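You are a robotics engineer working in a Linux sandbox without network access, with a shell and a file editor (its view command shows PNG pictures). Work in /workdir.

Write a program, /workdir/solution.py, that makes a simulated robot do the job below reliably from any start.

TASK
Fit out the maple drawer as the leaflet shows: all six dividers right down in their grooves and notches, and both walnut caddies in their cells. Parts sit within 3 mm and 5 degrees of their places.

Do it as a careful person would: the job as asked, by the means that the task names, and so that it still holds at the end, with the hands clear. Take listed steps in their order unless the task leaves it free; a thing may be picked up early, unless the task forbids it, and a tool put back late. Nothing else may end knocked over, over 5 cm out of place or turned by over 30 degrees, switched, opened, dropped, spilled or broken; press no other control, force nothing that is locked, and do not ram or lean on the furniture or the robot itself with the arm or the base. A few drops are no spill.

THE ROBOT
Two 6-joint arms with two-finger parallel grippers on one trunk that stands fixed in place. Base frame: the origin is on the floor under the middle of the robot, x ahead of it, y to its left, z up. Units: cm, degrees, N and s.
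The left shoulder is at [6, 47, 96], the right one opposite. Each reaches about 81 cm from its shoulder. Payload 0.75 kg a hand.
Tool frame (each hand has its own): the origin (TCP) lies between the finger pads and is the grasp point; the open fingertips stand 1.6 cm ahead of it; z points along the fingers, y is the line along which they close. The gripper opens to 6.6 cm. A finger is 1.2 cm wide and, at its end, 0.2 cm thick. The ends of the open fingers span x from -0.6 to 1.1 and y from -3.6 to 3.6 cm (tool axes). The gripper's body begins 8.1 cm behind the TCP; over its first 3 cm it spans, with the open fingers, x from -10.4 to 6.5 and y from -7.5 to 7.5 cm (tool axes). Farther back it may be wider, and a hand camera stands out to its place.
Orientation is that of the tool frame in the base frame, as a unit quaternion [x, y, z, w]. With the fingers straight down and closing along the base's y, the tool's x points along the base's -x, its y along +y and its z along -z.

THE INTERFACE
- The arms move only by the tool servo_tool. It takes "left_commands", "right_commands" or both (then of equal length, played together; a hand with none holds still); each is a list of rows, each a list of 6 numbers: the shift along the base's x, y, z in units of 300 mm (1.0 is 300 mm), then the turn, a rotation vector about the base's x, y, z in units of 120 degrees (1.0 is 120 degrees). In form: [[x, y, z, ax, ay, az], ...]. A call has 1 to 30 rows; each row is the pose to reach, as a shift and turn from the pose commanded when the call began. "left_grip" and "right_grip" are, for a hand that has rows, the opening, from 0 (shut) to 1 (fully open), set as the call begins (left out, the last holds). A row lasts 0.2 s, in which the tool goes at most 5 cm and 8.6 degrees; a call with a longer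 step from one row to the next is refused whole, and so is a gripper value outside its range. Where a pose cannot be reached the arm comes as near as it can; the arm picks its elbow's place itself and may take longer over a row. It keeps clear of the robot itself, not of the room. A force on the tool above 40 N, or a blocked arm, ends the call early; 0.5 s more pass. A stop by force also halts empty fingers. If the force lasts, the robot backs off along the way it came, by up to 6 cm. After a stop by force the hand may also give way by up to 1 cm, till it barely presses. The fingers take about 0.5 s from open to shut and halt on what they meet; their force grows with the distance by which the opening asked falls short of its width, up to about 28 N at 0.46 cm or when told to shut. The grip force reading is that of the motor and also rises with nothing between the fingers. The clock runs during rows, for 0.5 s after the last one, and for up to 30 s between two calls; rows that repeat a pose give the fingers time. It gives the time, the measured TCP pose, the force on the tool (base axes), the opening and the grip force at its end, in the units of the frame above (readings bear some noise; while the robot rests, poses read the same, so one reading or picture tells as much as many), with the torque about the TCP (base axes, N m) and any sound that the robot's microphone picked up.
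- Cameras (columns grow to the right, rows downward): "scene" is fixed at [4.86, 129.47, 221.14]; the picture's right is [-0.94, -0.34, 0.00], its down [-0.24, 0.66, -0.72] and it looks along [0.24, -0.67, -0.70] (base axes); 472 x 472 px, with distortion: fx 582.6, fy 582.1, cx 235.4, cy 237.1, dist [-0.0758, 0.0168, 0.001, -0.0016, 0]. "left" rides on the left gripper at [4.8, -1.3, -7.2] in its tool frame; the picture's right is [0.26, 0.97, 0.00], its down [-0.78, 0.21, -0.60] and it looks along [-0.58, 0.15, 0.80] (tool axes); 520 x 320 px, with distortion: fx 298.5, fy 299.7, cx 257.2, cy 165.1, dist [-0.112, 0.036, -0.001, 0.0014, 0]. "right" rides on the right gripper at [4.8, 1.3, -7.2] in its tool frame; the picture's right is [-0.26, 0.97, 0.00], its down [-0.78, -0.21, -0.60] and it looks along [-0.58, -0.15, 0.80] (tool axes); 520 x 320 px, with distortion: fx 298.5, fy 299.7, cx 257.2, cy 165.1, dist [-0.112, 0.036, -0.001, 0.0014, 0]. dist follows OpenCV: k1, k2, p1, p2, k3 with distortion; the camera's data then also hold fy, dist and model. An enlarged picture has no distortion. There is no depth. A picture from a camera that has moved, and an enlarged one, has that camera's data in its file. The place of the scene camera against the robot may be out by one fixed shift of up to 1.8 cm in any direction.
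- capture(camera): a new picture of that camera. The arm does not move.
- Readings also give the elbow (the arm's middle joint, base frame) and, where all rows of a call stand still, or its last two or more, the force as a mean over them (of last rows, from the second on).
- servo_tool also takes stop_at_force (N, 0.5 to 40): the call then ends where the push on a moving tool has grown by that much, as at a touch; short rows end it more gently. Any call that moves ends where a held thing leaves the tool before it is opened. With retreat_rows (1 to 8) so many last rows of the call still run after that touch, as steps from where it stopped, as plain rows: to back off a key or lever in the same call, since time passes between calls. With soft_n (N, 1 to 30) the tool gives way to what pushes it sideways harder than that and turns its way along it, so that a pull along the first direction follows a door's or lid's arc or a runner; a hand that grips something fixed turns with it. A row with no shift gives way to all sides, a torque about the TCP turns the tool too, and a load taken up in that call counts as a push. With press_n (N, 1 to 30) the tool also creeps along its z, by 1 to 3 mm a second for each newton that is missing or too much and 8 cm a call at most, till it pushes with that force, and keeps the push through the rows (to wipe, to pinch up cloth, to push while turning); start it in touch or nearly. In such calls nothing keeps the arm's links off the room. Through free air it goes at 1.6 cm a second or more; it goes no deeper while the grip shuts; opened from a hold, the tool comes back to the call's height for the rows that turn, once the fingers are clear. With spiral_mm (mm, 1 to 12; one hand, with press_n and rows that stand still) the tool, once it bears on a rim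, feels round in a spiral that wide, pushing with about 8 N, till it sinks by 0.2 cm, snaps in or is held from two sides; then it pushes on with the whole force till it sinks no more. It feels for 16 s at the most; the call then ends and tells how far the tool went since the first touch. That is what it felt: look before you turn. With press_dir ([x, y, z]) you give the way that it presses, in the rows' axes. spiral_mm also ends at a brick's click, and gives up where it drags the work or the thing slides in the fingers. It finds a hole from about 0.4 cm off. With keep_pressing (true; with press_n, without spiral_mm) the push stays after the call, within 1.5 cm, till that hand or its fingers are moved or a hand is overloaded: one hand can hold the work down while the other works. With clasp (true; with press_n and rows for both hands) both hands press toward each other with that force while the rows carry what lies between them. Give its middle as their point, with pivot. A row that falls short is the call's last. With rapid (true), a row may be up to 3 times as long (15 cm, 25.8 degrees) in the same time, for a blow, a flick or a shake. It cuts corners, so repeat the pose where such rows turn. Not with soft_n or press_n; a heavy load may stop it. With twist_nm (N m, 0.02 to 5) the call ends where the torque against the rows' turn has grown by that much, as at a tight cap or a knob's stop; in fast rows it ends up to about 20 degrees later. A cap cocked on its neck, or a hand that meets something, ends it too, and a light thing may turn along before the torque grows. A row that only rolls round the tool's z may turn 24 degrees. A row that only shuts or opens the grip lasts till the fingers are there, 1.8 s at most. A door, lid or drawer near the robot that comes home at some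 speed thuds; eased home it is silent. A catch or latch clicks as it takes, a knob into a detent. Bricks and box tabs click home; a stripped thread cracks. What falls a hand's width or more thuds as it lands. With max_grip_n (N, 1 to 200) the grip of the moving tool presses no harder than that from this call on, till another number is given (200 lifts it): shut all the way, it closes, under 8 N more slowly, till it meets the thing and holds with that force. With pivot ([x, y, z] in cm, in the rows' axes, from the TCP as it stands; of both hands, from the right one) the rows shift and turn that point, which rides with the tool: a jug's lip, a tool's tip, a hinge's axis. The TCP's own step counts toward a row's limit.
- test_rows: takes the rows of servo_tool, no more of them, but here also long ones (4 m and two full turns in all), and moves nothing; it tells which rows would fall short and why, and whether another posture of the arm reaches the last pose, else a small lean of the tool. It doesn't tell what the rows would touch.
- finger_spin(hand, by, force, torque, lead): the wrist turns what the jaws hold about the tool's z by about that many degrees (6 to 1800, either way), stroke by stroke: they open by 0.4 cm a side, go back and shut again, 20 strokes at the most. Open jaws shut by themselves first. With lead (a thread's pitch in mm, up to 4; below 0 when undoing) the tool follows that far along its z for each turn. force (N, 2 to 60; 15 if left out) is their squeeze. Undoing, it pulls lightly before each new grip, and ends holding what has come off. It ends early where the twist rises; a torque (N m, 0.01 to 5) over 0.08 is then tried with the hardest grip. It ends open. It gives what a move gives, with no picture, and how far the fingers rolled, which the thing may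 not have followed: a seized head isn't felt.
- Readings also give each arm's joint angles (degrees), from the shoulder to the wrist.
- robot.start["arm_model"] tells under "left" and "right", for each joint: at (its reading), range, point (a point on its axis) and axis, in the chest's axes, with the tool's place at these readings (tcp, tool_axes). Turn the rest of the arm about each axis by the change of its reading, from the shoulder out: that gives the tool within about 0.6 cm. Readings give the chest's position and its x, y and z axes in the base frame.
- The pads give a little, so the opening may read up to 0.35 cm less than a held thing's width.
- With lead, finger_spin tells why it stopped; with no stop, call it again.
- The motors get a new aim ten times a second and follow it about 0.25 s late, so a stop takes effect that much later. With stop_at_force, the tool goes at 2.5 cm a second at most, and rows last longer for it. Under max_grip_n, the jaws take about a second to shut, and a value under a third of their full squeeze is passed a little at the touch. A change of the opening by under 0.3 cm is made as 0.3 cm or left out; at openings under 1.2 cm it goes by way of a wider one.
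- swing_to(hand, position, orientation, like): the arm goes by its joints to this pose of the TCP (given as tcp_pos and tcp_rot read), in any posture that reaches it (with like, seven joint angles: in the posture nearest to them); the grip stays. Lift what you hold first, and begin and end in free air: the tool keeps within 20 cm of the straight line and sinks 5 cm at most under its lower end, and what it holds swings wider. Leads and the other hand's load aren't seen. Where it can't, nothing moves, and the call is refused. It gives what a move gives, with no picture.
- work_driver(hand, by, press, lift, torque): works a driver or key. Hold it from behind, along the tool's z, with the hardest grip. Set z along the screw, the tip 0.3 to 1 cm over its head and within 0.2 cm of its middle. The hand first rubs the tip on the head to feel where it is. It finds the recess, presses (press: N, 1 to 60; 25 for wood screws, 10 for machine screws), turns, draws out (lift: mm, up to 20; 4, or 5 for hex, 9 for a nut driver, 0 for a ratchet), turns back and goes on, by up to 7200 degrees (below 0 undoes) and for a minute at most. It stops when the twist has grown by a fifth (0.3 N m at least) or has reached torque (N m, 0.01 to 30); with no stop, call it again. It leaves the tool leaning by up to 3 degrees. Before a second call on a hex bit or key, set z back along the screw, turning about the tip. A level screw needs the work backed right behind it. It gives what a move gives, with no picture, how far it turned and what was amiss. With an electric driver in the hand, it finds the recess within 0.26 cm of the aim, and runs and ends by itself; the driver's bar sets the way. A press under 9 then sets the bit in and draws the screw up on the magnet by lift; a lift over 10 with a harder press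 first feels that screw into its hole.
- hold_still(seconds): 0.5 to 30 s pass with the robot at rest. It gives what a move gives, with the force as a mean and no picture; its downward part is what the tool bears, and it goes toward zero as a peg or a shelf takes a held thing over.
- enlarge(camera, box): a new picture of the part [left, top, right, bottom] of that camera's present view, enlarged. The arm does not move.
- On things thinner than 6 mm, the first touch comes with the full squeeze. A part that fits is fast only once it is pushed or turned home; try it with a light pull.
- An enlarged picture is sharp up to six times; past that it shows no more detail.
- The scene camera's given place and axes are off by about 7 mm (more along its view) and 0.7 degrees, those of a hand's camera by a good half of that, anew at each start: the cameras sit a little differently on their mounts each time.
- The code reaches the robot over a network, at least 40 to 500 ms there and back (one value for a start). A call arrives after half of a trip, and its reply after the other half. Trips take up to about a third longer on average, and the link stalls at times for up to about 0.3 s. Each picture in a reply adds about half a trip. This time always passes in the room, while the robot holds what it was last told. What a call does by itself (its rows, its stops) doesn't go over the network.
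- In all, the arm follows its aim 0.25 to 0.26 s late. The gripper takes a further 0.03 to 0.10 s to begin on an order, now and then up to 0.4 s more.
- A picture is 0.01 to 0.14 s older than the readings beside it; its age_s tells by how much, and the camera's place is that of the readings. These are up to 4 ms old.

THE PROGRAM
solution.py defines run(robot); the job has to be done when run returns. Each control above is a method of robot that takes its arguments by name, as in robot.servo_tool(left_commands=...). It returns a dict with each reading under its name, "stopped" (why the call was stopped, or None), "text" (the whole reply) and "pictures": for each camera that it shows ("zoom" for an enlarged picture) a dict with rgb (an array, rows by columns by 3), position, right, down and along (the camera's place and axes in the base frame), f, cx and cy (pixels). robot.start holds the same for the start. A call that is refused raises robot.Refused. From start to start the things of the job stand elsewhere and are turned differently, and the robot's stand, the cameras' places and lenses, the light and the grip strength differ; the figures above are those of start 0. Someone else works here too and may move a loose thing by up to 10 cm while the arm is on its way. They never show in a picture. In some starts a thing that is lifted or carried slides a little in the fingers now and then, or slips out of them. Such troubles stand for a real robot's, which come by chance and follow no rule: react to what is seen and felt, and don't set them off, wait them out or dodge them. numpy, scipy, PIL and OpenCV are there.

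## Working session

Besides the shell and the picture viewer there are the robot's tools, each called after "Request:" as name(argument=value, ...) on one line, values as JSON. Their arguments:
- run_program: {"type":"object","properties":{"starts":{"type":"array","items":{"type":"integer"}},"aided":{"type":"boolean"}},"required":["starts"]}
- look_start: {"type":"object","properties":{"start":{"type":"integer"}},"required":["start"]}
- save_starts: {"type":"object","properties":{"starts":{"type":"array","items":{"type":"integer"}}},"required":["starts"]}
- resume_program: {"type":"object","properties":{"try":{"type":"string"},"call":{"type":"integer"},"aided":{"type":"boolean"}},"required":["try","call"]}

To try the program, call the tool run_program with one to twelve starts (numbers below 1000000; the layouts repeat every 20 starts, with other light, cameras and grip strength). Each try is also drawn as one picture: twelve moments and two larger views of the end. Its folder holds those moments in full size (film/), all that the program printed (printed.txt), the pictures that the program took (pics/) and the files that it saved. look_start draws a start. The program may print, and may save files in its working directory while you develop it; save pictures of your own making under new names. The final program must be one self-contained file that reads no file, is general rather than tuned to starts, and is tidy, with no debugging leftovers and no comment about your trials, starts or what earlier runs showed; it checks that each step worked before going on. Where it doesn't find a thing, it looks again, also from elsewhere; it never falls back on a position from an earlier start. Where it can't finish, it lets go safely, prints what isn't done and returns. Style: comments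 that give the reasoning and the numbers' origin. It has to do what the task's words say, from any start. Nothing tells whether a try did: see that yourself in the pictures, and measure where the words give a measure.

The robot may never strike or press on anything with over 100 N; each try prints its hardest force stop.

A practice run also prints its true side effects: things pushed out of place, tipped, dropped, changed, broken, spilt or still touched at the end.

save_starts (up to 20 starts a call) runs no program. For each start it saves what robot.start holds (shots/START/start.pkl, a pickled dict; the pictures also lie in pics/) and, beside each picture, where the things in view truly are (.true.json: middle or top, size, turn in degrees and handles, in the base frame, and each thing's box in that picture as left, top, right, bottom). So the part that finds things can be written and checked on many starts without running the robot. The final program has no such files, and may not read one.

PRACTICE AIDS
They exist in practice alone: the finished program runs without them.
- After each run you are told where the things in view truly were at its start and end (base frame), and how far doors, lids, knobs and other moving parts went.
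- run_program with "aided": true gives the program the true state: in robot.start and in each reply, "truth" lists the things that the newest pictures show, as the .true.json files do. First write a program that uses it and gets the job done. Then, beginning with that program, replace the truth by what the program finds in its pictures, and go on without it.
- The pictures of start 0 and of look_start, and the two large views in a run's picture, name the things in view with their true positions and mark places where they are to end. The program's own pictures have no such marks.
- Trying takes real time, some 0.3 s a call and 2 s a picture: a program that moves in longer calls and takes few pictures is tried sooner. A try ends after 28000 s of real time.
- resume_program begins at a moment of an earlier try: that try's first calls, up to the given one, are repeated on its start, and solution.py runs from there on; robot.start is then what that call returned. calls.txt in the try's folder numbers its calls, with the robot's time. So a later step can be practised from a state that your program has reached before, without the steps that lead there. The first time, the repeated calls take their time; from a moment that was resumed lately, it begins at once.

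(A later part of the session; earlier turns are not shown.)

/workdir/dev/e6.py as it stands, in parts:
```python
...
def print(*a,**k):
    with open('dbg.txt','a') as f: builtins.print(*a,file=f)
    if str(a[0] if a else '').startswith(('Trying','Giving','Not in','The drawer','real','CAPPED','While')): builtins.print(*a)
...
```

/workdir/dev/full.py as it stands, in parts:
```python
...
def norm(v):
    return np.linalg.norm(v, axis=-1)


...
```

View /workdir/runs/026_start203/film.png

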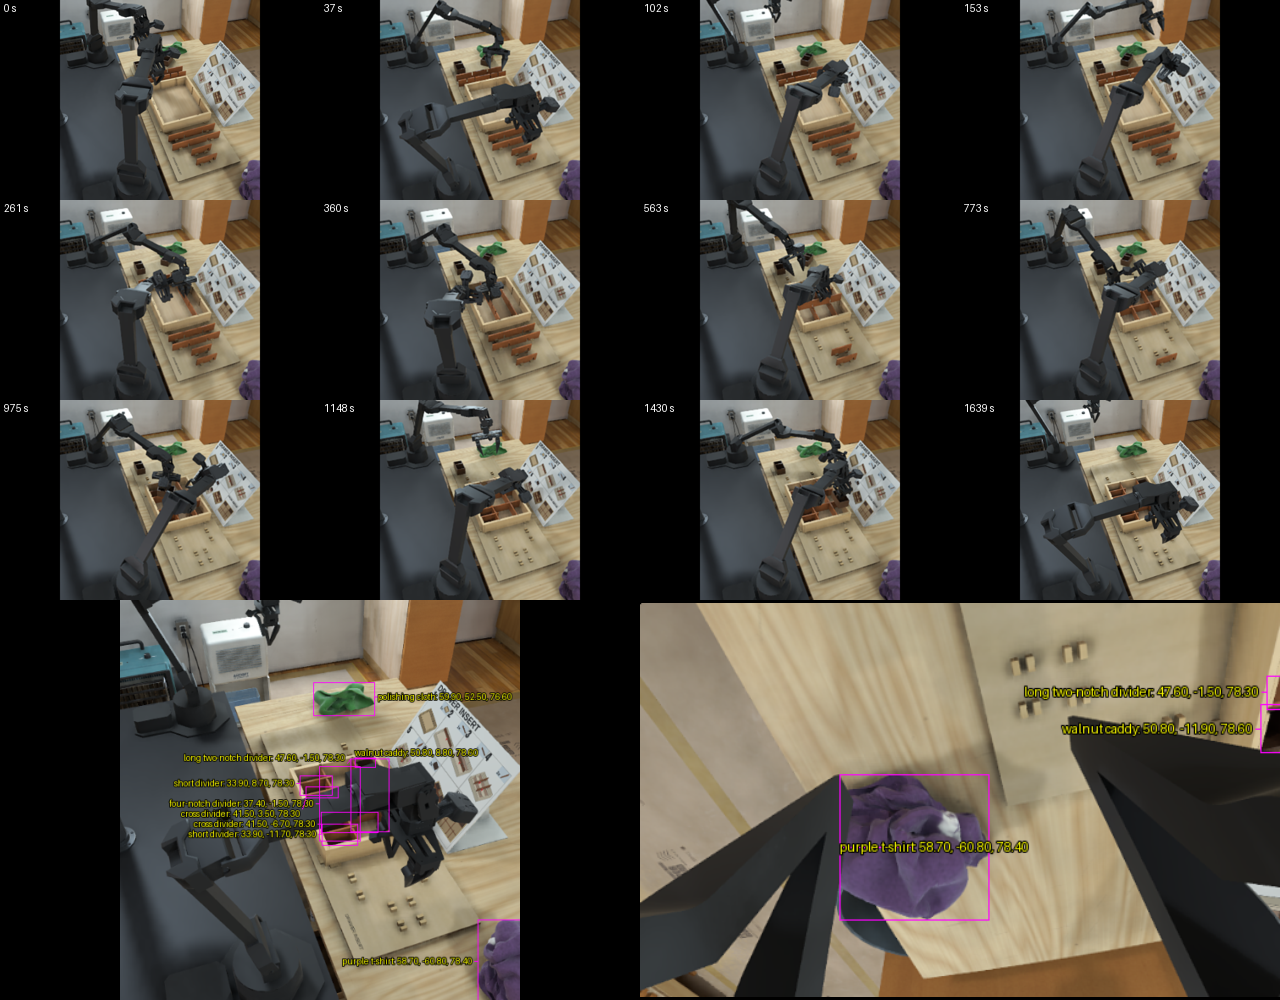

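```bash
cd /workdir; cat > /tmp/m26.py <<'E'
import numpy as np
D={200:((51.5,-1.5),[(47.4,-1.6),(57.6,-1.5),(51.5,3.5),(43.9,8.6),(60.8,-11.9),(51.5,-6.6),(44.0,-11.7),(60.8,8.9)]),
201:((41.5,-1.5),[(37.4,-1.5),(47.6,-1.5),(41.5,3.6),(33.9,8.7),(50.8,9.0),(41.5,-6.6),(33.9,-11.6),(50.9,-11.8)]),
202:((36.5,8.5),[(32.4,8.6),(42.6,8.5),(36.5,13.6),(29.0,18.7),(45.7,18.9),(36.5,3.4),(28.9,-1.6),(45.7,-1.7)]),
203:((41.5,-1.5),[(37.4,-1.5),(47.6,-1.5),(41.5,3.5),(33.9,8.7),(50.8,8.8),(41.5,-6.7),(33.9,-11.7),(50.8,-11.9)]),
204:((36.5,-1.5),[(32.4,-1.5),(42.6,-1.5),(36.5,3.6),(28.9,8.7),(45.7,8.8),(36.5,-6.6),(29.0,-11.7),(45.8,-11.8)]),
205:((36.5,-1.5),[(32.4,-1.5),(42.6,-1.5),(36.5,3.6),(28.9,8.7),(45.7,8.9),(36.5,-6.6),(28.9,-11.7),(45.7,-11.8)]),
206:((36.5,13.5),[(32.3,13.4),(42.6,13.5),(36.5,18.6),(28.9,23.6),(45.8,23.8),(36.5,8.4),(28.9,3.3),(45.8,3.2)]),
207:((41.5,8.5),[(37.4,8.5),(47.6,8.5),(41.5,13.5),(34.0,18.6),(50.9,18.7),(41.5,3.4),(33.9,-1.7),(50.8,-1.9)]),
208:((36.5,3.5),[(32.4,3.5),(42.6,3.5),(36.5,8.6),(28.9,13.6),(45.9,13.9),(36.5,-1.7),(28.9,-6.7),(45.7,-6.9)]),
209:((41.5,-1.5),[(37.3,-1.5),(47.5,-1.5),(41.5,3.6),(33.9,8.7),(50.8,8.9),(41.5,-6.6),(33.9,-11.7),(50.8,-11.8)]),
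210:((36.5,3.5),[(32.4,3.5),(42.6,3.5),(36.5,8.6),(28.9,13.7),(45.7,13.8),(36.5,-1.6),(28.9,-6.7),(45.7,-6.8)]),
211:((36.5,-6.5),[(32.4,-6.4),(42.5,-6.4),(36.4,-1.3),(28.9,3.7),(45.8,3.9),(36.5,-11.5),(28.9,-16.6),(45.8,-16.7)])}
G=np.array([(-4.1,0),(6.1,0),(0,5.1),(0,-5.1),(-7.6,10.2),(-7.6,-10.2),(9.35,10.35),(9.35,-10.35)])
for s,(b,P) in D.items():
    d=np.linalg.norm(np.array(P)[:,None]-b-G,axis=2)
    print(s,sorted(d.argmin(1))==list(range(8)),(10*d.min(1)).round(1))
E
python /tmp/m26.py; cat runs/026_start203/printed.txt; echo; cat runs/026_start206/printed.txt; cat dev/build.sh
```

```text
200 True [1.  0.  1.  1.  0.7 0.  1.  0.7]
201 True [0.  0.  0.  0.  1.6 0.  1.  0.7]
202 True [1.  0.  0.  1.  1.6 0.  1.  2.1]
203 True [0.  0.  1.  0.  0.7 1.  0.  0.7]
204 True [0.  0.  0.  0.  1.6 0.  1.  0.7]
205 True [0.  0.  0.  0.  1.6 0.  0.  1.6]
206 True [1.4 0.  0.  1.  0.7 0.  0.  0.7]
207 True [0.  0.  1.  1.4 1.6 0.  0.  0.7]
208 True [0.  0.  0.  1.  0.7 1.  0.  1.6]
209 True [1.  1.  0.  0.  0.7 0.  0.  0.7]
210 True [0.  0.  0.  0.  1.6 0.  0.  1.6]
211 True [1.  1.4 1.4 0.  0.7 1.  1.  1.6]
The right arm: stopped in row 11 (right hand): the held thing left the tool; the commanded pose is now the measured one
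Trying again: the caddy has left the fingers.
Trying again: a caddy is nowhere to be seen.
Trying again: a caddy is nowhere to be seen.
The drawer is fitted out.

The left arm: stopped in row 6 (left hand): the held thing left the tool; the commanded pose is now the measured one
Trying again: the caddy has left the fingers.
The left arm: stopped in row 7 (left hand): the held thing left the tool; the commanded pose is now the measured one
Trying again: the caddy has left the fingers.
The left arm: stopped in row 4 (left hand): the held thing left the tool; the commanded pose is now the measured one
Trying again: the caddy has left the fingers.
The left arm: left hand out of reach, approached as far as the arm can: row 20 (row 20: the arm would meet the robot's body; short by 0.6 cm and 3.0 degrees)
The left arm: left hand out of reach, approached as far as the arm can: row 3 (row 3: the arm would meet the robot's body; short by 0.5 cm and 2.0 degrees)
The left arm: left hand out of reach, approached as far as the arm can: row 2 (row 2: the arm would meet the robot's body; short by 0.3 cm and 1.0 degrees)
Trying again: the left arm found no free way.
The drawer is fitted out.
#!/bin/bash
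# usage: build.sh [dev tail files...]; with none, the clean program
cd /workdir; cat src/p*.py > dev/core.py; cat src/p*.py dev/rec.py > dev/full.py
if [ $# = 0 ]; then cat src/p*.py | grep -v '# dbg$' > solution.py; else cat src/p*.py $(for f in "$@"; do echo dev/$f; done) > solution.py; fi
python3 -m py_compile solution.py && rm -rf __pycache__
```

View /workdir/runs/026_start206/film.png

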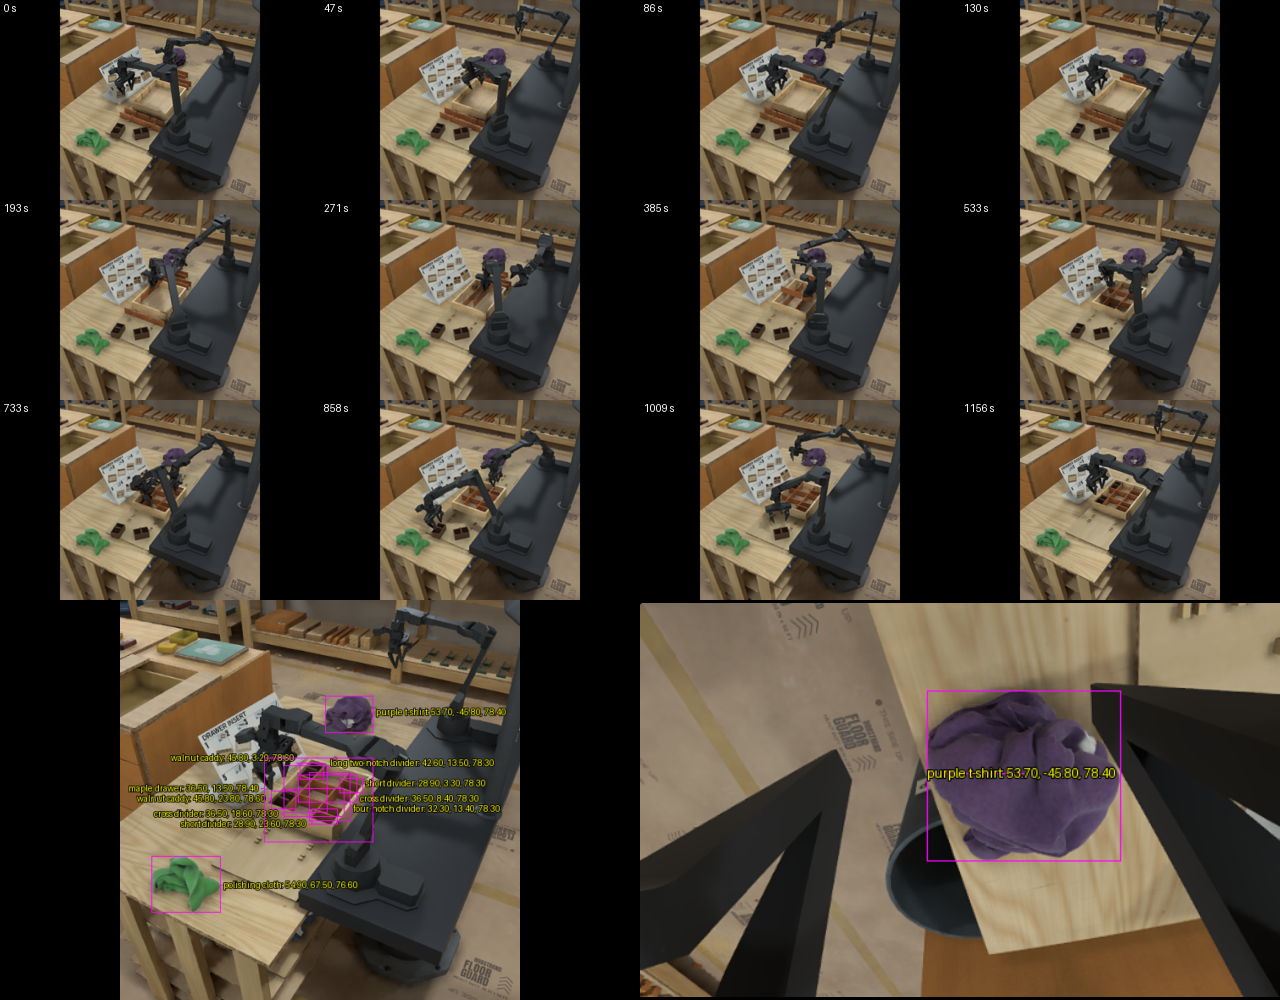

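Request:
run_program(starts=[212,213,214,215,216,217,218,219,232,233,236,237], aided=false)

```text
start 212: the program ran to its end; ended at 1353 s after 723 calls; force stops 0; side effects: none; picture: runs/027_start212/film.png
truly, at the start (base frame, cm): four-notch divider middle [51.5, 21.0, 77.7], turned 0.0 degrees; long two-notch divider middle [51.5, 26.5, 77.7], turned 0.0 degrees; cross divider middle [51.5, -24.0, 77.7], turned 0.0 degrees; short divider middle [51.5, -35.0, 77.7], turned 0.0 degrees; walnut caddy middle [46.9, 44.1, 77.7], turned 120.0 degrees; cross divider middle [51.5, -29.5, 77.7], turned 0.0 degrees; short divider middle [51.5, -40.5, 77.7], turned 0.0 degrees; walnut caddy middle [58.2, 39.0, 78.0], turned -34.0 degrees; maple drawer middle [51.5, -1.5, 78.4], turned -90.0 degrees; drawer kit board middle [51.5, -1.5, 75.2], turned -90.0 degrees
truly, at the end (base frame, cm): four-notch divider middle [47.3, -1.4, 78.3], turned -90.0 degrees; long two-notch divider middle [57.5, -1.5, 78.3], turned -90.0 degrees; cross divider middle [51.5, 3.7, 78.3], turned 0.0 degrees; short divider middle [43.9, 8.8, 78.3], turned 0.0 degrees; walnut caddy middle [60.8, 9.0, 78.6], turned 90.0 degrees; cross divider middle [51.5, -6.5, 78.3], turned 0.0 degrees; short divider middle [43.8, -11.6, 78.3], turned 0.0 degrees; walnut caddy middle [60.6, -11.9, 78.6], turned 90.0 degrees
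The left arm: stopped in row 8 (left hand): the held thing left the tool; the commanded pose is now the measured one
Trying again: the two-notch divider has left the fingers.
The right arm: stopped in row 5 (right hand): the held thing left the tool; the commanded pose is now the measured one
Trying again: the cross divider has left the fingers.
The drawer is fitted out.

start 213: the program ran to its end; ended at 910 s after 489 calls; force stops 0; side effects: none; picture: runs/027_start213/film.png
truly, at the start (base frame, cm): four-notch divider middle [36.5, 36.0, 77.7], turned 0.0 degrees; long two-notch divider middle [36.5, 41.5, 77.7], turned 0.0 degrees; cross divider middle [36.5, -9.0, 77.7], turned 0.0 degrees; short divider middle [36.5, -20.0, 77.7], turned 0.0 degrees; walnut caddy middle [31.0, 55.0, 78.0], turned 160.0 degrees; cross divider middle [36.5, -14.5, 77.7], turned 0.0 degrees; short divider middle [36.5, -25.5, 77.7], turned 0.0 degrees; walnut caddy middle [50.4, 51.8, 78.0], turned 28.0 degrees; maple drawer middle [36.5, 13.5, 78.4], turned -90.0 degrees; drawer kit board middle [36.5, 13.5, 75.2], turned -90.0 degrees; drawer leaflet middle [64.1, 15.1, 87.3], turned -91.0 degrees; polishing cloth middle [54.9, 67.5, 76.6], its own corners [[60.7, 75.1, 74.4], [56.5, 65.5, 74.2], [45.4, 74.9, 74.4], [65.0, 62.7, 75.1]], 21% lying open
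truly, at the end (base frame, cm): four-notch divider middle [32.4, 13.5, 78.3], turned -90.0 degrees; long two-notch divider middle [42.6, 13.5, 78.3], turned -90.0 degrees; cross divider middle [36.5, 18.5, 78.3], turned 0.0 degrees; short divider middle [28.9, 23.7, 78.3], turned 0.0 degrees; walnut caddy middle [45.9, 23.9, 78.6], turned 90.0 degrees; cross divider middle [36.5, 8.3, 78.3], turned 0.0 degrees; short divider middle [28.9, 3.3, 78.3], turned 0.0 degrees; walnut caddy middle [45.8, 3.1, 78.6], turned 90.0 degrees; purple t-shirt middle [53.7, -45.8, 78.4], its own corners (two of the hem, then the upper outer ends) [[54.5, -55.2, 74.3], [51.9, -44.8, 74.2], [66.6, -53.9, 75.2], [47.8, -52.7, 74.1]], the middle of its top edge [56.9, -34.8, 74.5], 12% lying open; polishing cloth middle [54.9, 67.5, 76.6], its own corners [[60.7, 75.1, 74.4], [56.5, 65.5, 74.2], [45.4, 74.9, 74.4], [65.0, 62.7, 75.1]], 21% lying open; maple drawer middle [36.5, 13.5, 78.4], turned -90.0 degrees
The drawer is fitted out.

start 214: the program ran to its end; ended at 929 s after 561 calls; force stops 0; side effects: none; picture: runs/027_start214/film.png
truly, at the start (base frame, cm): four-notch divider middle [36.5, 31.0, 77.7], turned 0.0 degrees; long two-notch divider middle [36.5, 36.5, 77.7], turned 0.0 degrees; cross divider middle [36.5, -14.0, 77.7], turned 0.0 degrees; short divider middle [36.5, -25.0, 77.7], turned 0.0 degrees; walnut caddy middle [32.7, 51.5, 78.0], turned -29.0 degrees; cross divider middle [36.5, -19.5, 77.7], turned 0.0 degrees; short divider middle [36.5, -30.5, 77.7], turned 0.0 degrees; walnut caddy middle [48.5, 45.2, 78.0], turned 22.0 degrees; maple drawer middle [36.5, 8.5, 78.4], turned -90.0 degrees; drawer leaflet middle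 [66.4, 18.9, 87.3], turned -90.0 degrees; drawer kit board middle [36.5, 8.5, 75.2], turned -90.0 degrees; polishing cloth middle [54.9, 62.5, 76.6], its own corners [[60.7, 70.1, 74.4], [56.5, 60.5, 74.2], [45.4, 69.9, 74.4], [65.0, 57.7, 75.1]], 21% lying open
truly, at the end (base frame, cm): four-notch divider middle [32.4, 8.5, 78.3], turned -90.0 degrees; long two-notch divider middle [42.6, 8.5, 78.3], turned -90.0 degrees; cross divider middle [36.5, 13.6, 78.3], turned 0.0 degrees; short divider middle [28.9, 18.7, 78.3], turned 0.0 degrees; walnut caddy middle [45.8, 18.8, 78.6], turned -90.0 degrees; cross divider middle [36.5, 3.4, 78.3], turned 0.0 degrees; short divider middle [28.9, -1.7, 78.3], turned 0.0 degrees; walnut caddy middle [45.9, -1.9, 78.6], turned 90.0 degrees; purple t-shirt middle [53.7, -50.8, 78.4], its own corners (two of the hem, then the upper outer ends) [[54.5, -60.2, 74.3], [51.9, -49.8, 74.2], [66.6, -58.9, 75.2], [47.8, -57.7, 74.1]], the middle of its top edge [56.9, -39.8, 74.5], 12% lying open; polishing cloth middle [54.9, 62.5, 76.6], its own corners [[60.7, 70.1, 74.4], [56.5, 60.5, 74.2], [45.4, 69.9, 74.4], [65.0, 57.7, 75.1]], 21% lying open
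The drawer is fitted out.

start 215: the program ran to its end; ended at 1253 s after 618 calls; force stops 0; side effects: none; picture: runs/027_start215/film.png
truly, at the start (base frame, cm): four-notch divider middle [36.5, 21.0, 77.7], turned 0.0 degrees; long two-notch divider middle [36.5, 26.5, 77.7], turned 0.0 degrees; cross divider middle [36.5, -24.0, 77.7], turned 0.0 degrees; short divider middle [36.5, -35.0, 77.7], turned 0.0 degrees; walnut caddy middle [31.5, 42.2, 78.0], turned 12.0 degrees; cross divider middle [36.5, -29.5, 77.7], turned 0.0 degrees; short divider middle [36.5, -40.5, 77.7], turned 0.0 degrees; walnut caddy middle [47.7, 34.7, 78.0], turned -18.0 degrees; maple drawer middle [36.5, -1.5, 78.4], turned -90.0 degrees; drawer kit board middle [36.5, -1.5, 75.2], turned -90.0 degrees; drawer leaflet middle [67.7, -1.3, 87.3], turned -90.0 degrees
truly, at the end (base frame, cm): four-notch divider middle [32.4, -1.6, 78.3], turned 90.0 degrees; long two-notch divider middle [42.6, -1.6, 78.3], turned 90.0 degrees; cross divider middle [36.5, 3.5, 78.3], turned 0.0 degrees; short divider middle [28.9, 8.6, 78.3], turned 0.0 degrees; walnut caddy middle [46.0, 8.8, 78.6], turned 90.0 degrees; cross divider middle [36.5, -6.6, 78.3], turned 0.0 degrees; short divider middle [28.9, -11.8, 78.3], turned 0.0 degrees; walnut caddy middle [45.8, -11.9, 78.6], turned 90.0 degrees; purple t-shirt middle [53.7, -60.8, 78.4], its own corners (two of the hem, then the upper outer ends) [[54.5, -70.2, 74.3], [51.9, -59.8, 74.2], [66.6, -68.9, 75.2], [47.8, -67.7, 74.1]], the middle of its top edge [56.9, -49.8, 74.5], 12% lying open; polishing cloth middle [54.9, 52.5, 76.6], its own corners [[60.7, 60.1, 74.4], [56.5, 50.5, 74.2], [45.4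, 59.9, 74.4], [65.0, 47.7, 75.1]], 21% lying open
The left arm: stopped in row 6 (left hand): the held thing left the tool; the commanded pose is now the measured one
Trying again: the four-notch divider has left the fingers.
The left arm: stopped in row 4 (left hand): the held thing left the tool; the commanded pose is now the measured one
Trying again: the caddy has left the fingers.
The drawer is fitted out.

start 216: the program ran to its end; ended at 1187 s after 595 calls; force stops 0; side effects: none; picture: runs/027_start216/film.png
truly, at the start (base frame, cm): four-notch divider middle [41.5, 26.0, 77.7], turned 0.0 degrees; long two-notch divider middle [41.5, 31.5, 77.7], turned 0.0 degrees; cross divider middle [41.5, -19.0, 77.7], turned 0.0 degrees; short divider middle [41.5, -30.0, 77.7], turned 0.0 degrees; walnut caddy middle [33.2, 43.5, 78.0], turned -86.0 degrees; cross divider middle [41.5, -24.5, 77.7], turned 0.0 degrees; short divider middle [41.5, -35.5, 77.7], turned 0.0 degrees; walnut caddy middle [51.1, 40.4, 78.0], turned 100.0 degrees; maple drawer middle [41.5, 3.5, 78.4], turned -90.0 degrees; drawer kit board middle [41.5, 3.5, 75.2], turned -90.0 degrees
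truly, at the end (base frame, cm): four-notch divider middle [37.4, 3.5, 78.3], turned -90.0 degrees; long two-notch divider middle [47.6, 3.5, 78.3], turned 90.0 degrees; cross divider middle [41.5, 8.6, 78.3], turned 0.0 degrees; short divider middle [33.9, 13.6, 78.3], turned 0.0 degrees; walnut caddy middle [50.8, 13.9, 78.6], turned -90.0 degrees; cross divider middle [41.5, -1.6, 78.3], turned 0.0 degrees; short divider middle [33.9, -6.7, 78.3], turned 0.0 degrees; walnut caddy middle [51.0, -6.9, 78.6], turned -90.0 degrees; purple t-shirt middle [58.7, -55.8, 78.4], its own corners (two of the hem, then the upper outer ends) [[59.5, -65.2, 74.3], [56.9, -54.8, 74.2], [71.6, -63.9, 75.2], [52.8, -62.7, 74.1]], the middle of its top edge [61.9, -44.8, 74.5], 12% lying open; polishing cloth middle [59.9, 57.5, 76.6], its own corners [[65.7, 65.1, 74.4], [61.5, 55.5, 74.2], [50.4, 64.9, 74.4], [70.0, 52.7, 75.1]], 21% lying open
The drawer is fitted out.

start 217: the program ran to its end; ended at 1173 s after 572 calls; force stops 0; side effects: none; picture: runs/027_start217/film.png
truly, at the start (base frame, cm): four-notch divider middle [41.5, 36.0, 77.7], turned 0.0 degrees; long two-notch divider middle [41.5, 41.5, 77.7], turned 0.0 degrees; cross divider middle [41.5, -9.0, 77.7], turned 0.0 degrees; short divider middle [41.5, -20.0, 77.7], turned 0.0 degrees; walnut caddy middle [37.1, 57.4, 78.0], turned -34.0 degrees; cross divider middle [41.5, -14.5, 77.7], turned 0.0 degrees; short divider middle [41.5, -25.5, 77.7], turned 0.0 degrees; walnut caddy middle [53.1, 52.4, 78.0], turned -96.0 degrees; maple drawer middle [41.5, 13.5, 78.4], turned -90.0 degrees; drawer kit board middle [41.5, 13.5, 75.2], turned -90.0 degrees; drawer leaflet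 middle [71.8, 22.0, 87.3], turned -82.0 degrees
truly, at the end (base frame, cm): four-notch divider middle [37.4, 13.5, 78.3], turned -90.0 degrees; long two-notch divider middle [47.6, 13.5, 78.3], turned -90.0 degrees; cross divider middle [41.5, 18.6, 78.3], turned 0.0 degrees; short divider middle [33.9, 23.7, 78.3], turned 0.0 degrees; walnut caddy middle [50.9, 23.9, 78.6], turned -90.0 degrees; cross divider middle [41.5, 8.4, 78.3], turned 0.0 degrees; short divider middle [33.9, 3.3, 78.3], turned 0.0 degrees; walnut caddy middle [50.8, 3.2, 78.6], turned 90.0 degrees; purple t-shirt middle [58.7, -45.8, 78.4], its own corners (two of the hem, then the upper outer ends) [[59.5, -55.2, 74.3], [56.9, -44.8, 74.2], [71.6, -53.9, 75.2], [52.8, -52.7, 74.1]], the middle of its top edge [61.9, -34.8, 74.5], 12% lying open
The left arm: stopped in row 8 (left hand): the force on the tool changed by as much as was asked; the commanded pose now lies on the row's line, as far along as the tool got
Trying again: the caddy is not where it was.
The left arm: stopped in row 5 (left hand): the held thing left the tool; the commanded pose is now the measured one
Trying again: the caddy has left the fingers.
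The drawer is fitted out.

start 218: the program ran to its end; ended at 1143 s after 606 calls; force stops 0; side effects: none; picture: runs/027_start218/film.png
truly, at the start (base frame, cm): four-notch divider middle [51.5, 21.0, 77.7], turned 0.0 degrees; long two-notch divider middle [51.5, 26.5, 77.7], turned 0.0 degrees; cross divider middle [51.5, -24.0, 77.7], turned 0.0 degrees; short divider middle [51.5, -35.0, 77.7], turned 0.0 degrees; walnut caddy middle [42.8, 35.7, 78.0], turned 60.0 degrees; cross divider middle [51.5, -29.5, 77.7], turned 0.0 degrees; short divider middle [51.5, -40.5, 77.7], turned 0.0 degrees; walnut caddy middle [60.3, 40.0, 78.0], turned 38.0 degrees; maple drawer middle [51.5, -1.5, 78.4], turned -90.0 degrees; drawer kit board middle [51.5, -1.5, 75.2], turned -90.0 degrees
truly, at the end (base frame, cm): four-notch divider middle [47.4, -1.5, 78.3], turned -90.0 degrees; long two-notch divider middle [57.6, -1.5, 78.3], turned -90.0 degrees; cross divider middle [51.5, 3.6, 78.3], turned 0.0 degrees; short divider middle [43.9, 8.6, 78.3], turned 0.0 degrees; walnut caddy middle [60.8, -11.9, 78.6], turned 89.0 degrees; cross divider middle [51.5, -6.6, 78.3], turned 0.0 degrees; short divider middle [44.0, -11.7, 78.3], turned 0.0 degrees; walnut caddy middle [60.9, 8.8, 78.6], turned 90.0 degrees
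The drawer is fitted out.

start 219: the program ran to its end; ended at 975 s after 595 calls; force stops 0; side effects: none; picture: runs/027_start219/film.png
truly, at the start (base frame, cm): four-notch divider middle [36.5, 31.0, 77.7], turned 0.0 degrees; long two-notch divider middle [36.5, 36.5, 77.7], turned 0.0 degrees; cross divider middle [36.5, -14.0, 77.7], turned 0.0 degrees; short divider middle [36.5, -25.0, 77.7], turned 0.0 degrees; walnut caddy middle [27.1, 44.0, 78.0], turned -94.0 degrees; cross divider middle [36.5, -19.5, 77.7], turned 0.0 degrees; short divider middle [36.5, -30.5, 77.7], turned 0.0 degrees; walnut caddy middle [46.1, 46.4, 78.0], turned -105.0 degrees; maple drawer middle [36.5, 8.5, 78.4], turned -90.0 degrees; drawer kit board middle [36.5, 8.5, 75.2], turned -90.0 degrees; drawer leaflet middle [70.3, 14.3, 87.3], turned -105.0 degrees
truly, at the end (base frame, cm): four-notch divider middle [32.4, 8.5, 78.3], turned -90.0 degrees; long two-notch divider middle [42.7, 8.5, 78.3], turned -90.0 degrees; cross divider middle [36.5, 13.5, 78.3], turned 0.0 degrees; short divider middle [29.0, 18.6, 78.3], turned 0.0 degrees; walnut caddy middle [45.9, -2.0, 78.6], turned 90.0 degrees; cross divider middle [36.6, 3.3, 78.3], turned 0.0 degrees; short divider middle [28.9, -1.7, 78.3], turned 0.0 degrees; walnut caddy middle [46.0, 18.9, 78.6], turned -89.0 degrees; purple t-shirt middle [53.7, -50.8, 78.4], its own corners (two of the hem, then the upper outer ends) [[54.5, -60.2, 74.3], [51.9, -49.8, 74.2], [66.6, -58.9, 75.2], [47.8, -57.7, 74.1]], the middle of its top edge [56.9, -39.8, 74.5], 12% lying open; polishing cloth middle [54.9, 62.5, 76.6], its own corners [[60.7, 70.1, 74.4], [56.5, 60.5, 74.2], [45.4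, 69.9, 74.4], [65.0, 57.7, 75.1]], 21% lying open
The drawer is fitted out.

start 232: the program ran to its end; ended at 1220 s after 590 calls; force stops 0; side effects: none; picture: runs/027_start232/film.png
truly, at the start (base frame, cm): four-notch divider middle [51.5, 21.0, 77.7], turned 0.0 degrees; long two-notch divider middle [51.5, 26.5, 77.7], turned 0.0 degrees; cross divider middle [51.5, -24.0, 77.7], turned 0.0 degrees; short divider middle [51.5, -35.0, 77.7], turned 0.0 degrees; walnut caddy middle [46.9, 44.1, 77.7], turned 120.0 degrees; cross divider middle [51.5, -29.5, 77.7], turned 0.0 degrees; short divider middle [51.5, -40.5, 77.7], turned 0.0 degrees; walnut caddy middle [58.2, 39.0, 78.0], turned -34.0 degrees; maple drawer middle [51.5, -1.5, 78.4], turned -90.0 degrees; drawer kit board middle [51.5, -1.5, 75.2], turned -90.0 degrees
truly, at the end (base frame, cm): four-notch divider middle [47.4, -1.5, 78.3], turned -90.0 degrees; long two-notch divider middle [57.5, -1.5, 78.3], turned -90.0 degrees; cross divider middle [51.4, 3.6, 78.3], turned 0.0 degrees; short divider middle [43.9, 8.7, 78.3], turned 0.0 degrees; walnut caddy middle [60.7, 8.9, 78.6], turned -90.0 degrees; cross divider middle [51.5, -6.6, 78.3], turned 0.0 degrees; short divider middle [43.9, -11.7, 78.3], turned 1.0 degrees; walnut caddy middle [60.9, -11.9, 78.6], turned 90.0 degrees
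The left arm: stopped in row 6 (left hand): the held thing left the tool; the commanded pose is now the measured one
Trying again: the two-notch divider has left the fingers.
The drawer is fitted out.

start 233: the program ran to its end; ended at 1029 s after 576 calls; force stops 0; side effects: none; picture: runs/027_start233/film.png
truly, at the start (base frame, cm): four-notch divider middle [36.5, 36.0, 77.7], turned 0.0 degrees; long two-notch divider middle [36.5, 41.5, 77.7], turned 0.0 degrees; cross divider middle [36.5, -9.0, 77.7], turned 0.0 degrees; short divider middle [36.5, -20.0, 77.7], turned 0.0 degrees; walnut caddy middle [31.0, 55.0, 78.0], turned 160.0 degrees; cross divider middle [36.5, -14.5, 77.7], turned 0.0 degrees; short divider middle [36.5, -25.5, 77.7], turned 0.0 degrees; walnut caddy middle [50.4, 51.8, 78.0], turned 28.0 degrees; maple drawer middle [36.5, 13.5, 78.4], turned -90.0 degrees; drawer kit board middle [36.5, 13.5, 75.2], turned -90.0 degrees; drawer leaflet middle [64.1, 15.1, 87.3], turned -91.0 degrees
truly, at the end (base frame, cm): four-notch divider middle [32.4, 13.5, 78.3], turned -90.0 degrees; long two-notch divider middle [42.6, 13.5, 78.3], turned -90.0 degrees; cross divider middle [36.5, 18.6, 78.3], turned 0.0 degrees; short divider middle [28.8, 23.6, 78.3], turned 0.0 degrees; walnut caddy middle [45.9, 23.9, 78.6], turned 91.0 degrees; cross divider middle [36.5, 8.4, 78.3], turned 0.0 degrees; short divider middle [28.9, 3.3, 78.3], turned 0.0 degrees; walnut caddy middle [45.9, 3.0, 78.6], turned 90.0 degrees; purple t-shirt middle [53.7, -45.8, 78.4], its own corners (two of the hem, then the upper outer ends) [[54.5, -55.2, 74.3], [51.9, -44.8, 74.2], [66.6, -53.9, 75.2], [47.8, -52.7, 74.1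]], the middle of its top edge [56.9, -34.8, 74.5], 12% lying open; maple drawer middle [36.5, 13.5, 78.4], turned -90.0 degrees; polishing cloth middle [54.9, 67.5, 76.6], its own corners [[60.7, 75.1, 74.4], [56.5, 65.5, 74.2], [45.4, 74.9, 74.4], [65.0, 62.7, 75.1]], 21% lying open
The drawer is fitted out.

start 236: the program ran to its end; ended at 1364 s after 625 calls; force stops 0; side effects: none; picture: runs/027_start236/film.png
truly, at the start (base frame, cm): four-notch divider middle [41.5, 26.0, 77.7], turned 0.0 degrees; long two-notch divider middle [41.5, 31.5, 77.7], turned 0.0 degrees; cross divider middle [41.5, -19.0, 77.7], turned 0.0 degrees; short divider middle [41.5, -30.0, 77.7], turned 0.0 degrees; walnut caddy middle [33.2, 43.5, 78.0], turned -86.0 degrees; cross divider middle [41.5, -24.5, 77.7], turned 0.0 degrees; short divider middle [41.5, -35.5, 77.7], turned 0.0 degrees; walnut caddy middle [51.1, 40.4, 78.0], turned 100.0 degrees; maple drawer middle [41.5, 3.5, 78.4], turned -90.0 degrees; drawer kit board middle [41.5, 3.5, 75.2], turned -90.0 degrees
truly, at the end (base frame, cm): four-notch divider middle [37.3, 3.6, 78.3], turned -90.0 degrees; long two-notch divider middle [47.6, 3.5, 78.3], turned 90.0 degrees; cross divider middle [41.5, 8.6, 78.3], turned 0.0 degrees; short divider middle [33.9, 13.7, 78.3], turned 0.0 degrees; walnut caddy middle [50.9, 13.8, 78.6], turned -90.0 degrees; cross divider middle [41.5, -1.6, 78.3], turned 0.0 degrees; short divider middle [33.9, -6.6, 78.3], turned 0.0 degrees; walnut caddy middle [50.8, -6.9, 78.6], turned -90.0 degrees; purple t-shirt middle [58.7, -55.8, 78.4], its own corners (two of the hem, then the upper outer ends) [[59.5, -65.2, 74.3], [56.9, -54.8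, 74.2], [71.6, -63.9, 75.2], [52.8, -62.7, 74.1]], the middle of its top edge [61.9, -44.8, 74.5], 12% lying open; polishing cloth middle [59.9, 57.5, 76.6], its own corners [[65.7, 65.1, 74.4], [61.5, 55.5, 74.2], [50.4, 64.9, 74.4], [70.0, 52.7, 75.1]], 21% lying open
The drawer is fitted out.

start 237: the program ran to its end; ended at 883 s after 521 calls; force stops 0; side effects: none; picture: runs/027_start237/film.png
truly, at the start (base frame, cm): four-notch divider middle [41.5, 36.0, 77.7], turned 0.0 degrees; long two-notch divider middle [41.5, 41.5, 77.7], turned 0.0 degrees; cross divider middle [41.5, -9.0, 77.7], turned 0.0 degrees; short divider middle [41.5, -20.0, 77.7], turned 0.0 degrees; walnut caddy middle [37.1, 57.4, 78.0], turned -34.0 degrees; cross divider middle [41.5, -14.5, 77.7], turned 0.0 degrees; short divider middle [41.5, -25.5, 77.7], turned 0.0 degrees; walnut caddy middle [53.1, 52.4, 78.0], turned -96.0 degrees; maple drawer middle [41.5, 13.5, 78.4], turned -90.0 degrees; drawer kit board middle [41.5, 13.5, 75.2], turned -90.0 degrees
truly, at the end (base frame, cm): four-notch divider middle [37.4, 13.5, 78.3], turned -90.0 degrees; long two-notch divider middle [47.6, 13.5, 78.3], turned -90.0 degrees; cross divider middle [41.5, 18.6, 78.3], turned 0.0 degrees; short divider middle [33.9, 23.7, 78.3], turned 0.0 degrees; walnut caddy middle [50.8, 23.8, 78.6], turned -90.0 degrees; cross divider middle [41.5, 8.4, 78.3], turned 0.0 degrees; short divider middle [34.0, 3.3, 78.3], turned 0.0 degrees; walnut caddy middle [50.9, 3.1, 78.6], turned 90.0 degrees; purple t-shirt middle [58.7, -45.8, 78.4], its own corners (two of the hem, then the upper outer ends) [[59.5, -55.2, 74.3], [56.9, -44.8, 74.2], [71.6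, -53.9, 75.2], [52.8, -52.7, 74.1]], the middle of its top edge [61.9, -34.8, 74.5], 12% lying open
The left arm: stopped in row 9 (left hand): the force on the tool changed by as much as was asked; the commanded pose now lies on the row's line, as far along as the tool got
Trying again: the caddy is not where it was.
The drawer is fitted out.
```

```bash
cd /workdir; cat > /tmp/m27.py <<'E'
import numpy as np
D={212:((51.5,-1.5),[(47.3,-1.4),(57.5,-1.5),(51.5,3.7),(43.9,8.8),(60.8,9.0),(51.5,-6.5),(43.8,-11.6),(60.6,-11.9)]),
213:((36.5,13.5),[(32.4,13.5),(42.6,13.5),(36.5,18.5),(28.9,23.7),(45.9,23.9),(36.5,8.3),(28.9,3.3),(45.8,3.1)]),
214:((36.5,8.5),[(32.4,8.5),(42.6,8.5),(36.5,13.6),(28.9,18.7),(45.8,18.8),(36.5,3.4),(28.9,-1.7),(45.9,-1.9)]),
215:((36.5,-1.5),[(32.4,-1.6),(42.6,-1.6),(36.5,3.5),(28.9,8.6),(46.0,8.8),(36.5,-6.6),(28.9,-11.8),(45.8,-11.9)]),
216:((41.5,3.5),[(37.4,3.5),(47.6,3.5),(41.5,8.6),(33.9,13.6),(50.8,13.9),(41.5,-1.6),(33.9,-6.7),(51.0,-6.9)]),
217:((41.5,13.5),[(37.4,13.5),(47.6,13.5),(41.5,18.6),(33.9,23.7),(50.9,23.9),(41.5,8.4),(33.9,3.3),(50.8,3.2)]),
218:((51.5,-1.5),[(47.4,-1.5),(57.6,-1.5),(51.5,3.6),(43.9,8.6),(60.8,-11.9),(51.5,-6.6),(44.0,-11.7),(60.9,8.8)]),
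219:((36.5,8.5),[(32.4,8.5),(42.7,8.5),(36.5,13.5),(29.0,18.6),(45.9,-2.0),(36.6,3.3),(28.9,-1.7),(46.0,18.9)]),
232:((51.5,-1.5),[(47.4,-1.5),(57.5,-1.5),(51.4,3.6),(43.9,8.7),(60.7,8.9),(51.5,-6.6),(43.9,-11.7),(60.9,-11.9)]),
233:((36.5,13.5),[(32.4,13.5),(42.6,13.5),(36.5,18.6),(28.8,23.6),(45.9,23.9),(36.5,8.4),(28.9,3.3),(45.9,3.0)]),
236:((41.5,3.5),[(37.3,3.6),(47.6,3.5),(41.5,8.6),(33.9,13.7),(50.9,13.8),(41.5,-1.6),(33.9,-6.6),(50.8,-6.9)]),
237:((41.5,13.5),[(37.4,13.5),(47.6,13.5),(41.5,18.6),(33.9,23.7),(50.8,23.8),(41.5,8.4),(34.0,3.3),(50.9,3.1)])}
G=np.array([(-4.1,0),(6.1,0),(0,5.1),(0,-5.1),(-7.6,10.2),(-7.6,-10.2),(9.35,10.35),(9.35,-10.35)])
for s,(b,P) in D.items():
    d=np.linalg.norm(np.array(P)[:,None]-b-G,axis=2)
    print(s,sorted(d.argmin(1))==list(range(8)),(10*d.min(1)).round(1))
E
python /tmp/m27.py; for d in runs/026_* runs/027_*; do echo $d $(grep -c "has left the fingers" $d/printed.txt) $(grep -c "force on the tool changed" $d/printed.txt); done; md5sum solution.py runs/027_start237/solution.py
```

```text
212 True [1.4 1.  1.  1.  1.6 1.  1.4 2.5]
213 True [0.  0.  1.  0.  0.7 1.  0.  0.7]
214 True [0.  0.  0.  0.  0.7 0.  0.  0.7]
215 True [1.  1.  1.  1.  1.6 0.  1.  0.7]
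216 True [0.  0.  0.  1.  0.7 0.  0.  1.6]
217 True [0.  0.  0.  0.  0.7 0.  0.  0.7]
218 True [0.  0.  0.  1.  0.7 0.  1.  0.7]
219 True [0.  1.  1.  1.4 1.6 1.4 0.  1.6]
232 True [0.  1.  1.  0.  1.6 0.  0.  0.7]
233 True [0.  0.  0.  1.4 0.7 0.  0.  1.6]
236 True [1.4 0.  0.  0.  0.7 0.  1.  0.7]
237 True [0.  0.  0.  0.  0.7 0.  1.  0.7]
runs/026_start200 0 0
runs/026_start201 0 0
runs/026_start202 0 0
runs/026_start203 1 0
runs/026_start204 2 0
runs/026_start205 1 0
runs/026_start206 3 0
runs/026_start207 0 0
runs/026_start208 0 1
runs/026_start209 0 0
runs/026_start210 0 0
runs/026_start211 0 0
runs/027_start212 2 0
runs/027_start213 0 0
runs/027_start214 0 0
runs/027_start215 2 0
runs/027_start216 0 0
runs/027_start217 1 1
runs/027_start218 0 0
runs/027_start219 0 0
runs/027_start232 1 0
runs/027_start233 0 0
runs/027_start236 0 0
runs/027_start237 0 1
e67fb4e365f0da7d83493862cdce823c  solution.py
e67fb4e365f0da7d83493862cdce823c  runs/027_start237/solution.py
```

View /workdir/runs/027_start237/film.png

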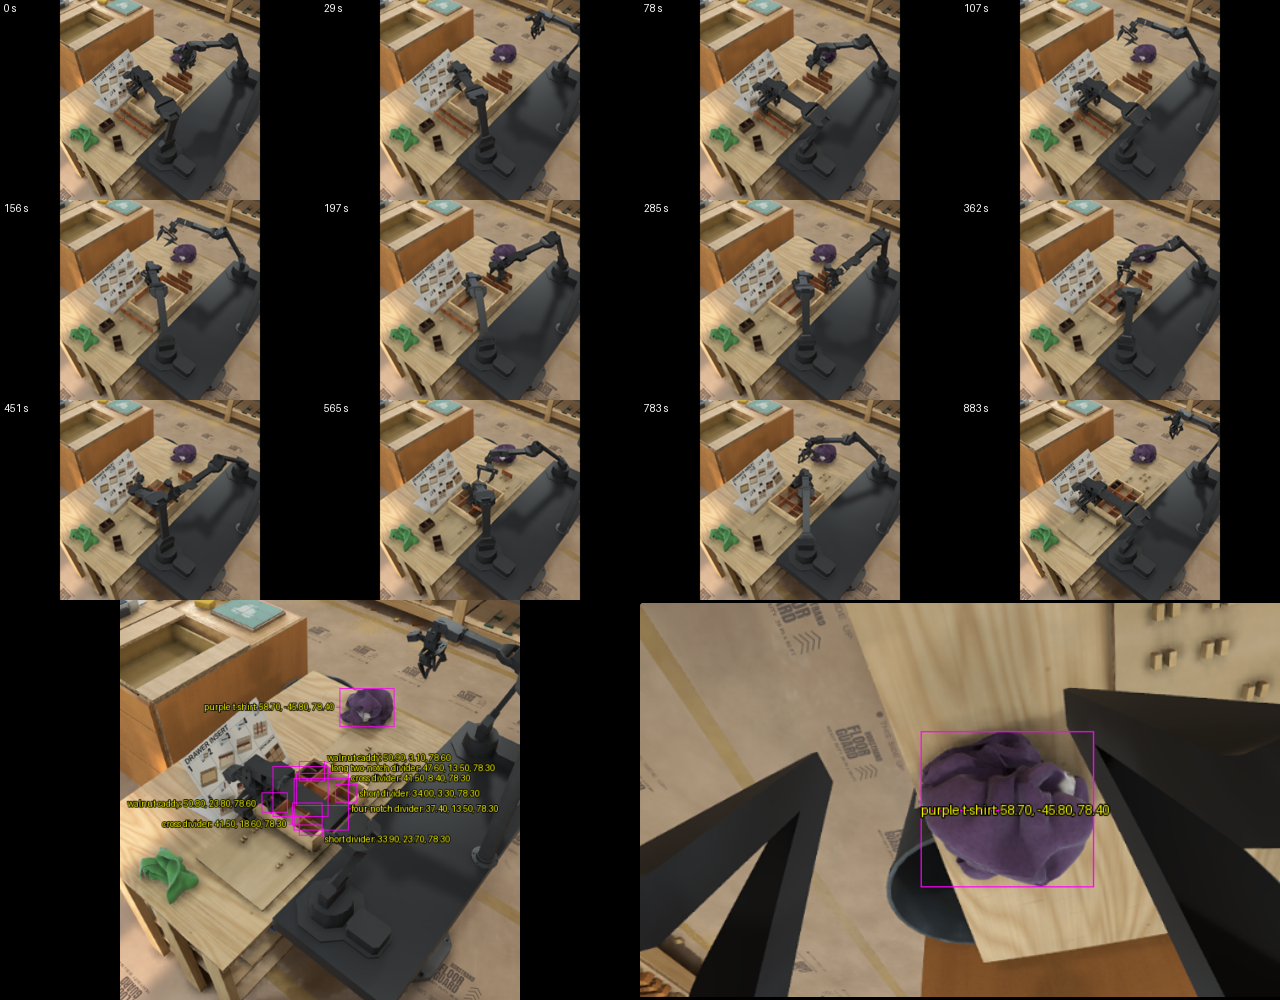

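View /workdir/start0/pics/000_scene.png

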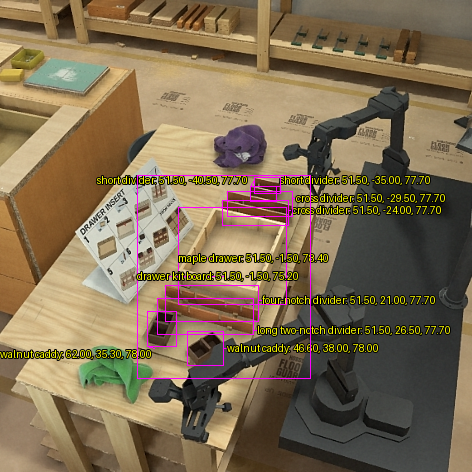

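```bash
cd /workdir; ls runs/027_start213/pics | head -20; ls runs/027_start213/pics | wc -l; ls runs/027_start213/film; grep -n "def find_leaflet" -A45 src/p6_setup.py; grep -n -i "enlarge\|capture" runs/027_start213/calls.txt | head -30
```

```text
000_left.json
000_left.png
000_right.json
000_right.png
000_scene.json
000_scene.png
006_zoom.json
006_zoom.png
007_zoom.json
007_zoom.png
010_zoom.json
010_zoom.png
013_zoom.json
013_zoom.png
017_zoom.json
017_zoom.png
021_zoom.json
021_zoom.png
025_zoom.json
025_zoom.png
516
00_0s.png
01_42s.png
02_73s.png
03_116s.png
04_160s.png
05_223s.png
06_279s.png
07_389s.png
08_487s.png
09_677s.png
10_793s.png
11_910s.png
80:    def find_leaflet(self):
81-        """Narrow the space kept free for the leaflet down to where it stands, with 1 cm to
82-        spare. It is white on the wood, but for its pictures, which cover a quarter of it."""
83-        behind, views = pose(p=(23, 0, -BOARD)), [self.photograph().pin(self.drawer)]
84-        for side in (-1, 1):
85-            view = self.look_at(apply(self.board.pose() @ behind, (3, 14 * side, 6)), views)
86-            self.examine(view)
87-            views.append(view.pin(self.drawer))
88-        looks = [(view, np.where(view.colours['paper'], 1, -0.7 * ~view.hidden)) for view in views]
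89-        doubt = np.diag(spread((3, 10, 0), (0, 0, 12)) ** 2)
90-        T = search(looks, self.board.pose() @ behind, LEAFLET, doubt, 6000, self.rng)
91-        sheet = np.concatenate([evidence[view.outline(apply(T, LEAFLET[0]))] for view, evidence in looks])
92-        print('leaflet', unstep(inv(self.board.pose()) @ T @ pose(p=(9.65, 0, 0))) * [1, 1, 1, 57.3, 57.3, 57.3], (sheet > 0).sum() / (sheet < 0).sum())  # dbg
93-        if (sheet > 0).sum() > 1.5 * (sheet < 0).sum():
94-            self.leaflet = (inv(self.board.pose()) @ T @ LEANING, (-1, -22, 0), (30, 22, 32))
95-
96-    def locate(self, *parts, likely=()):
97-        """Find parts anew, however they lie; likely poses are tried besides. Looks go in turn to
98-        where a part was last believed to be, ever wider round that, and to the best guess so far."""
99-        self.known = [body for body in self.known if body not in parts]
100-        last, views = {part: part.pose_in(self.drawer) for part in parts}, []
101-        for attempt in range(9):
102-            missing = [part for part in parts if part not in self.known]
103-            if not missing:
104-                return
105-            near = {}
106-            for part in missing:
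107-                spot = (part.pose_in(self.drawer)[:2, 3] if attempt % 2 else
108-                        last[part][:2, 3] + 1.5 * attempt * self.rng.normal(size=2))
109-                near[part] = apply(self.drawer.pose(), [*np.clip(spot, (-22, -55), (30, 55)), 3])   # on the table
110-            target = near[missing[0]]
111-            for source in ('hand', 'hand', 'scene')[attempt > 0:2 + (attempt % 3 == 0)]:
112-                view = (self.look_at(target, views) if source == 'hand' else
113-                        self.photograph(None, target + 24 * np.r_[np.eye(3), -np.eye(3)] * [1, 1, 0.3]))
114-                self.examine(view)
115-                views.append(view.pin(self.drawer))
116-            for part in missing:
117-                self.recognise(part, near[part], [last[part], *likely], views[-6:])
118-        if any(part not in self.known for part in parts):
119-            raise Trouble(f'a {parts[0].name} is nowhere to be seen')
120-
121-    def guesses(self, part, near, views):
122-        """Poses that lay a part on its colour in all views: standing on the board, or any way
123-        up. Colour does not tell which of its sides is which, so each comes in four flips."""
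124-        shape, looks = part.shape, [(view, self.evidence(view, [part])) for view in views]
125-        hulls, centred = [hull - shape.middle for hull in shape.hulls], pose(p=-shape.middle)
5:5 8.3 s enlarge
6:6 9.7 s enlarge
8:8 13.9 s enlarge
10:10 19.2 s enlarge
13:13 27.2 s enlarge
16:16 36.8 s enlarge
19:19 44.7 s enlarge
22:22 53.0 s enlarge
25:25 61.1 s enlarge
28:28 68.8 s enlarge
30:30 72.8 s enlarge
33:33 83.2 s enlarge
35:35 88.9 s enlarge
38:38 96.0 s enlarge
40:40 101.5 s enlarge
43:43 110.3 s enlarge
46:46 117.1 s enlarge
48:48 121.9 s enlarge
51:51 128.4 s enlarge
54:54 137.1 s enlarge
57:57 143.7 s enlarge
58:58 144.0 s enlarge
60:60 159.9 s enlarge
62:62 163.2 s enlarge
71:71 185.9 s enlarge
72:72 186.2 s enlarge
73:73 186.5 s enlarge
74:74 188.8 s enlarge
75:75 189.1 s enlarge
76:76 189.5 s enlarge
```

```bash
cd /workdir; cat > /tmp/leaf.py <<'E'
import glob,cv2,numpy as np,json
tiles=[]
for s in range(200,220):
    d=glob.glob(f'runs/02[67]_start{s}')[0]
    best=(0,None)
    for f in sorted(glob.glob(d+'/pics/*_zoom.png'))[:30]:
        im=cv2.imread(f); l=np.log(im.astype(np.float32)+4)
        hsv=cv2.cvtColor(im,cv2.COLOR_BGR2HSV)
        m=((hsv[...,1]<np.median(hsv[...,1])*0.45)&(hsv[...,2]>110)).astype(np.uint8)
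        m=cv2.morphologyEx(m,cv2.MORPH_OPEN,np.ones((3,3)))
        n,lab,st,_=cv2.connectedComponentsWithStats(m)
        if n<2: continue
        k=1+st[1:,4].argmax()
        if st[k,4]>best[0]: best=(st[k,4],im,st[k,:4],f)
    x,y,w,h=best[2]; t=cv2.resize(best[1][y:y+h,x:x+w],(400,300),interpolation=cv2.INTER_CUBIC)
    cv2.putText(t,str(s),(5,20),0,0.7,(0,0,255),2); tiles.append(t)
cv2.imwrite('/tmp/leaf.png',np.vstack([np.hstack(tiles[i:i+4]) for i in range(0,20,4)]))
E
python /tmp/leaf.py
```

```text
(no output)
```

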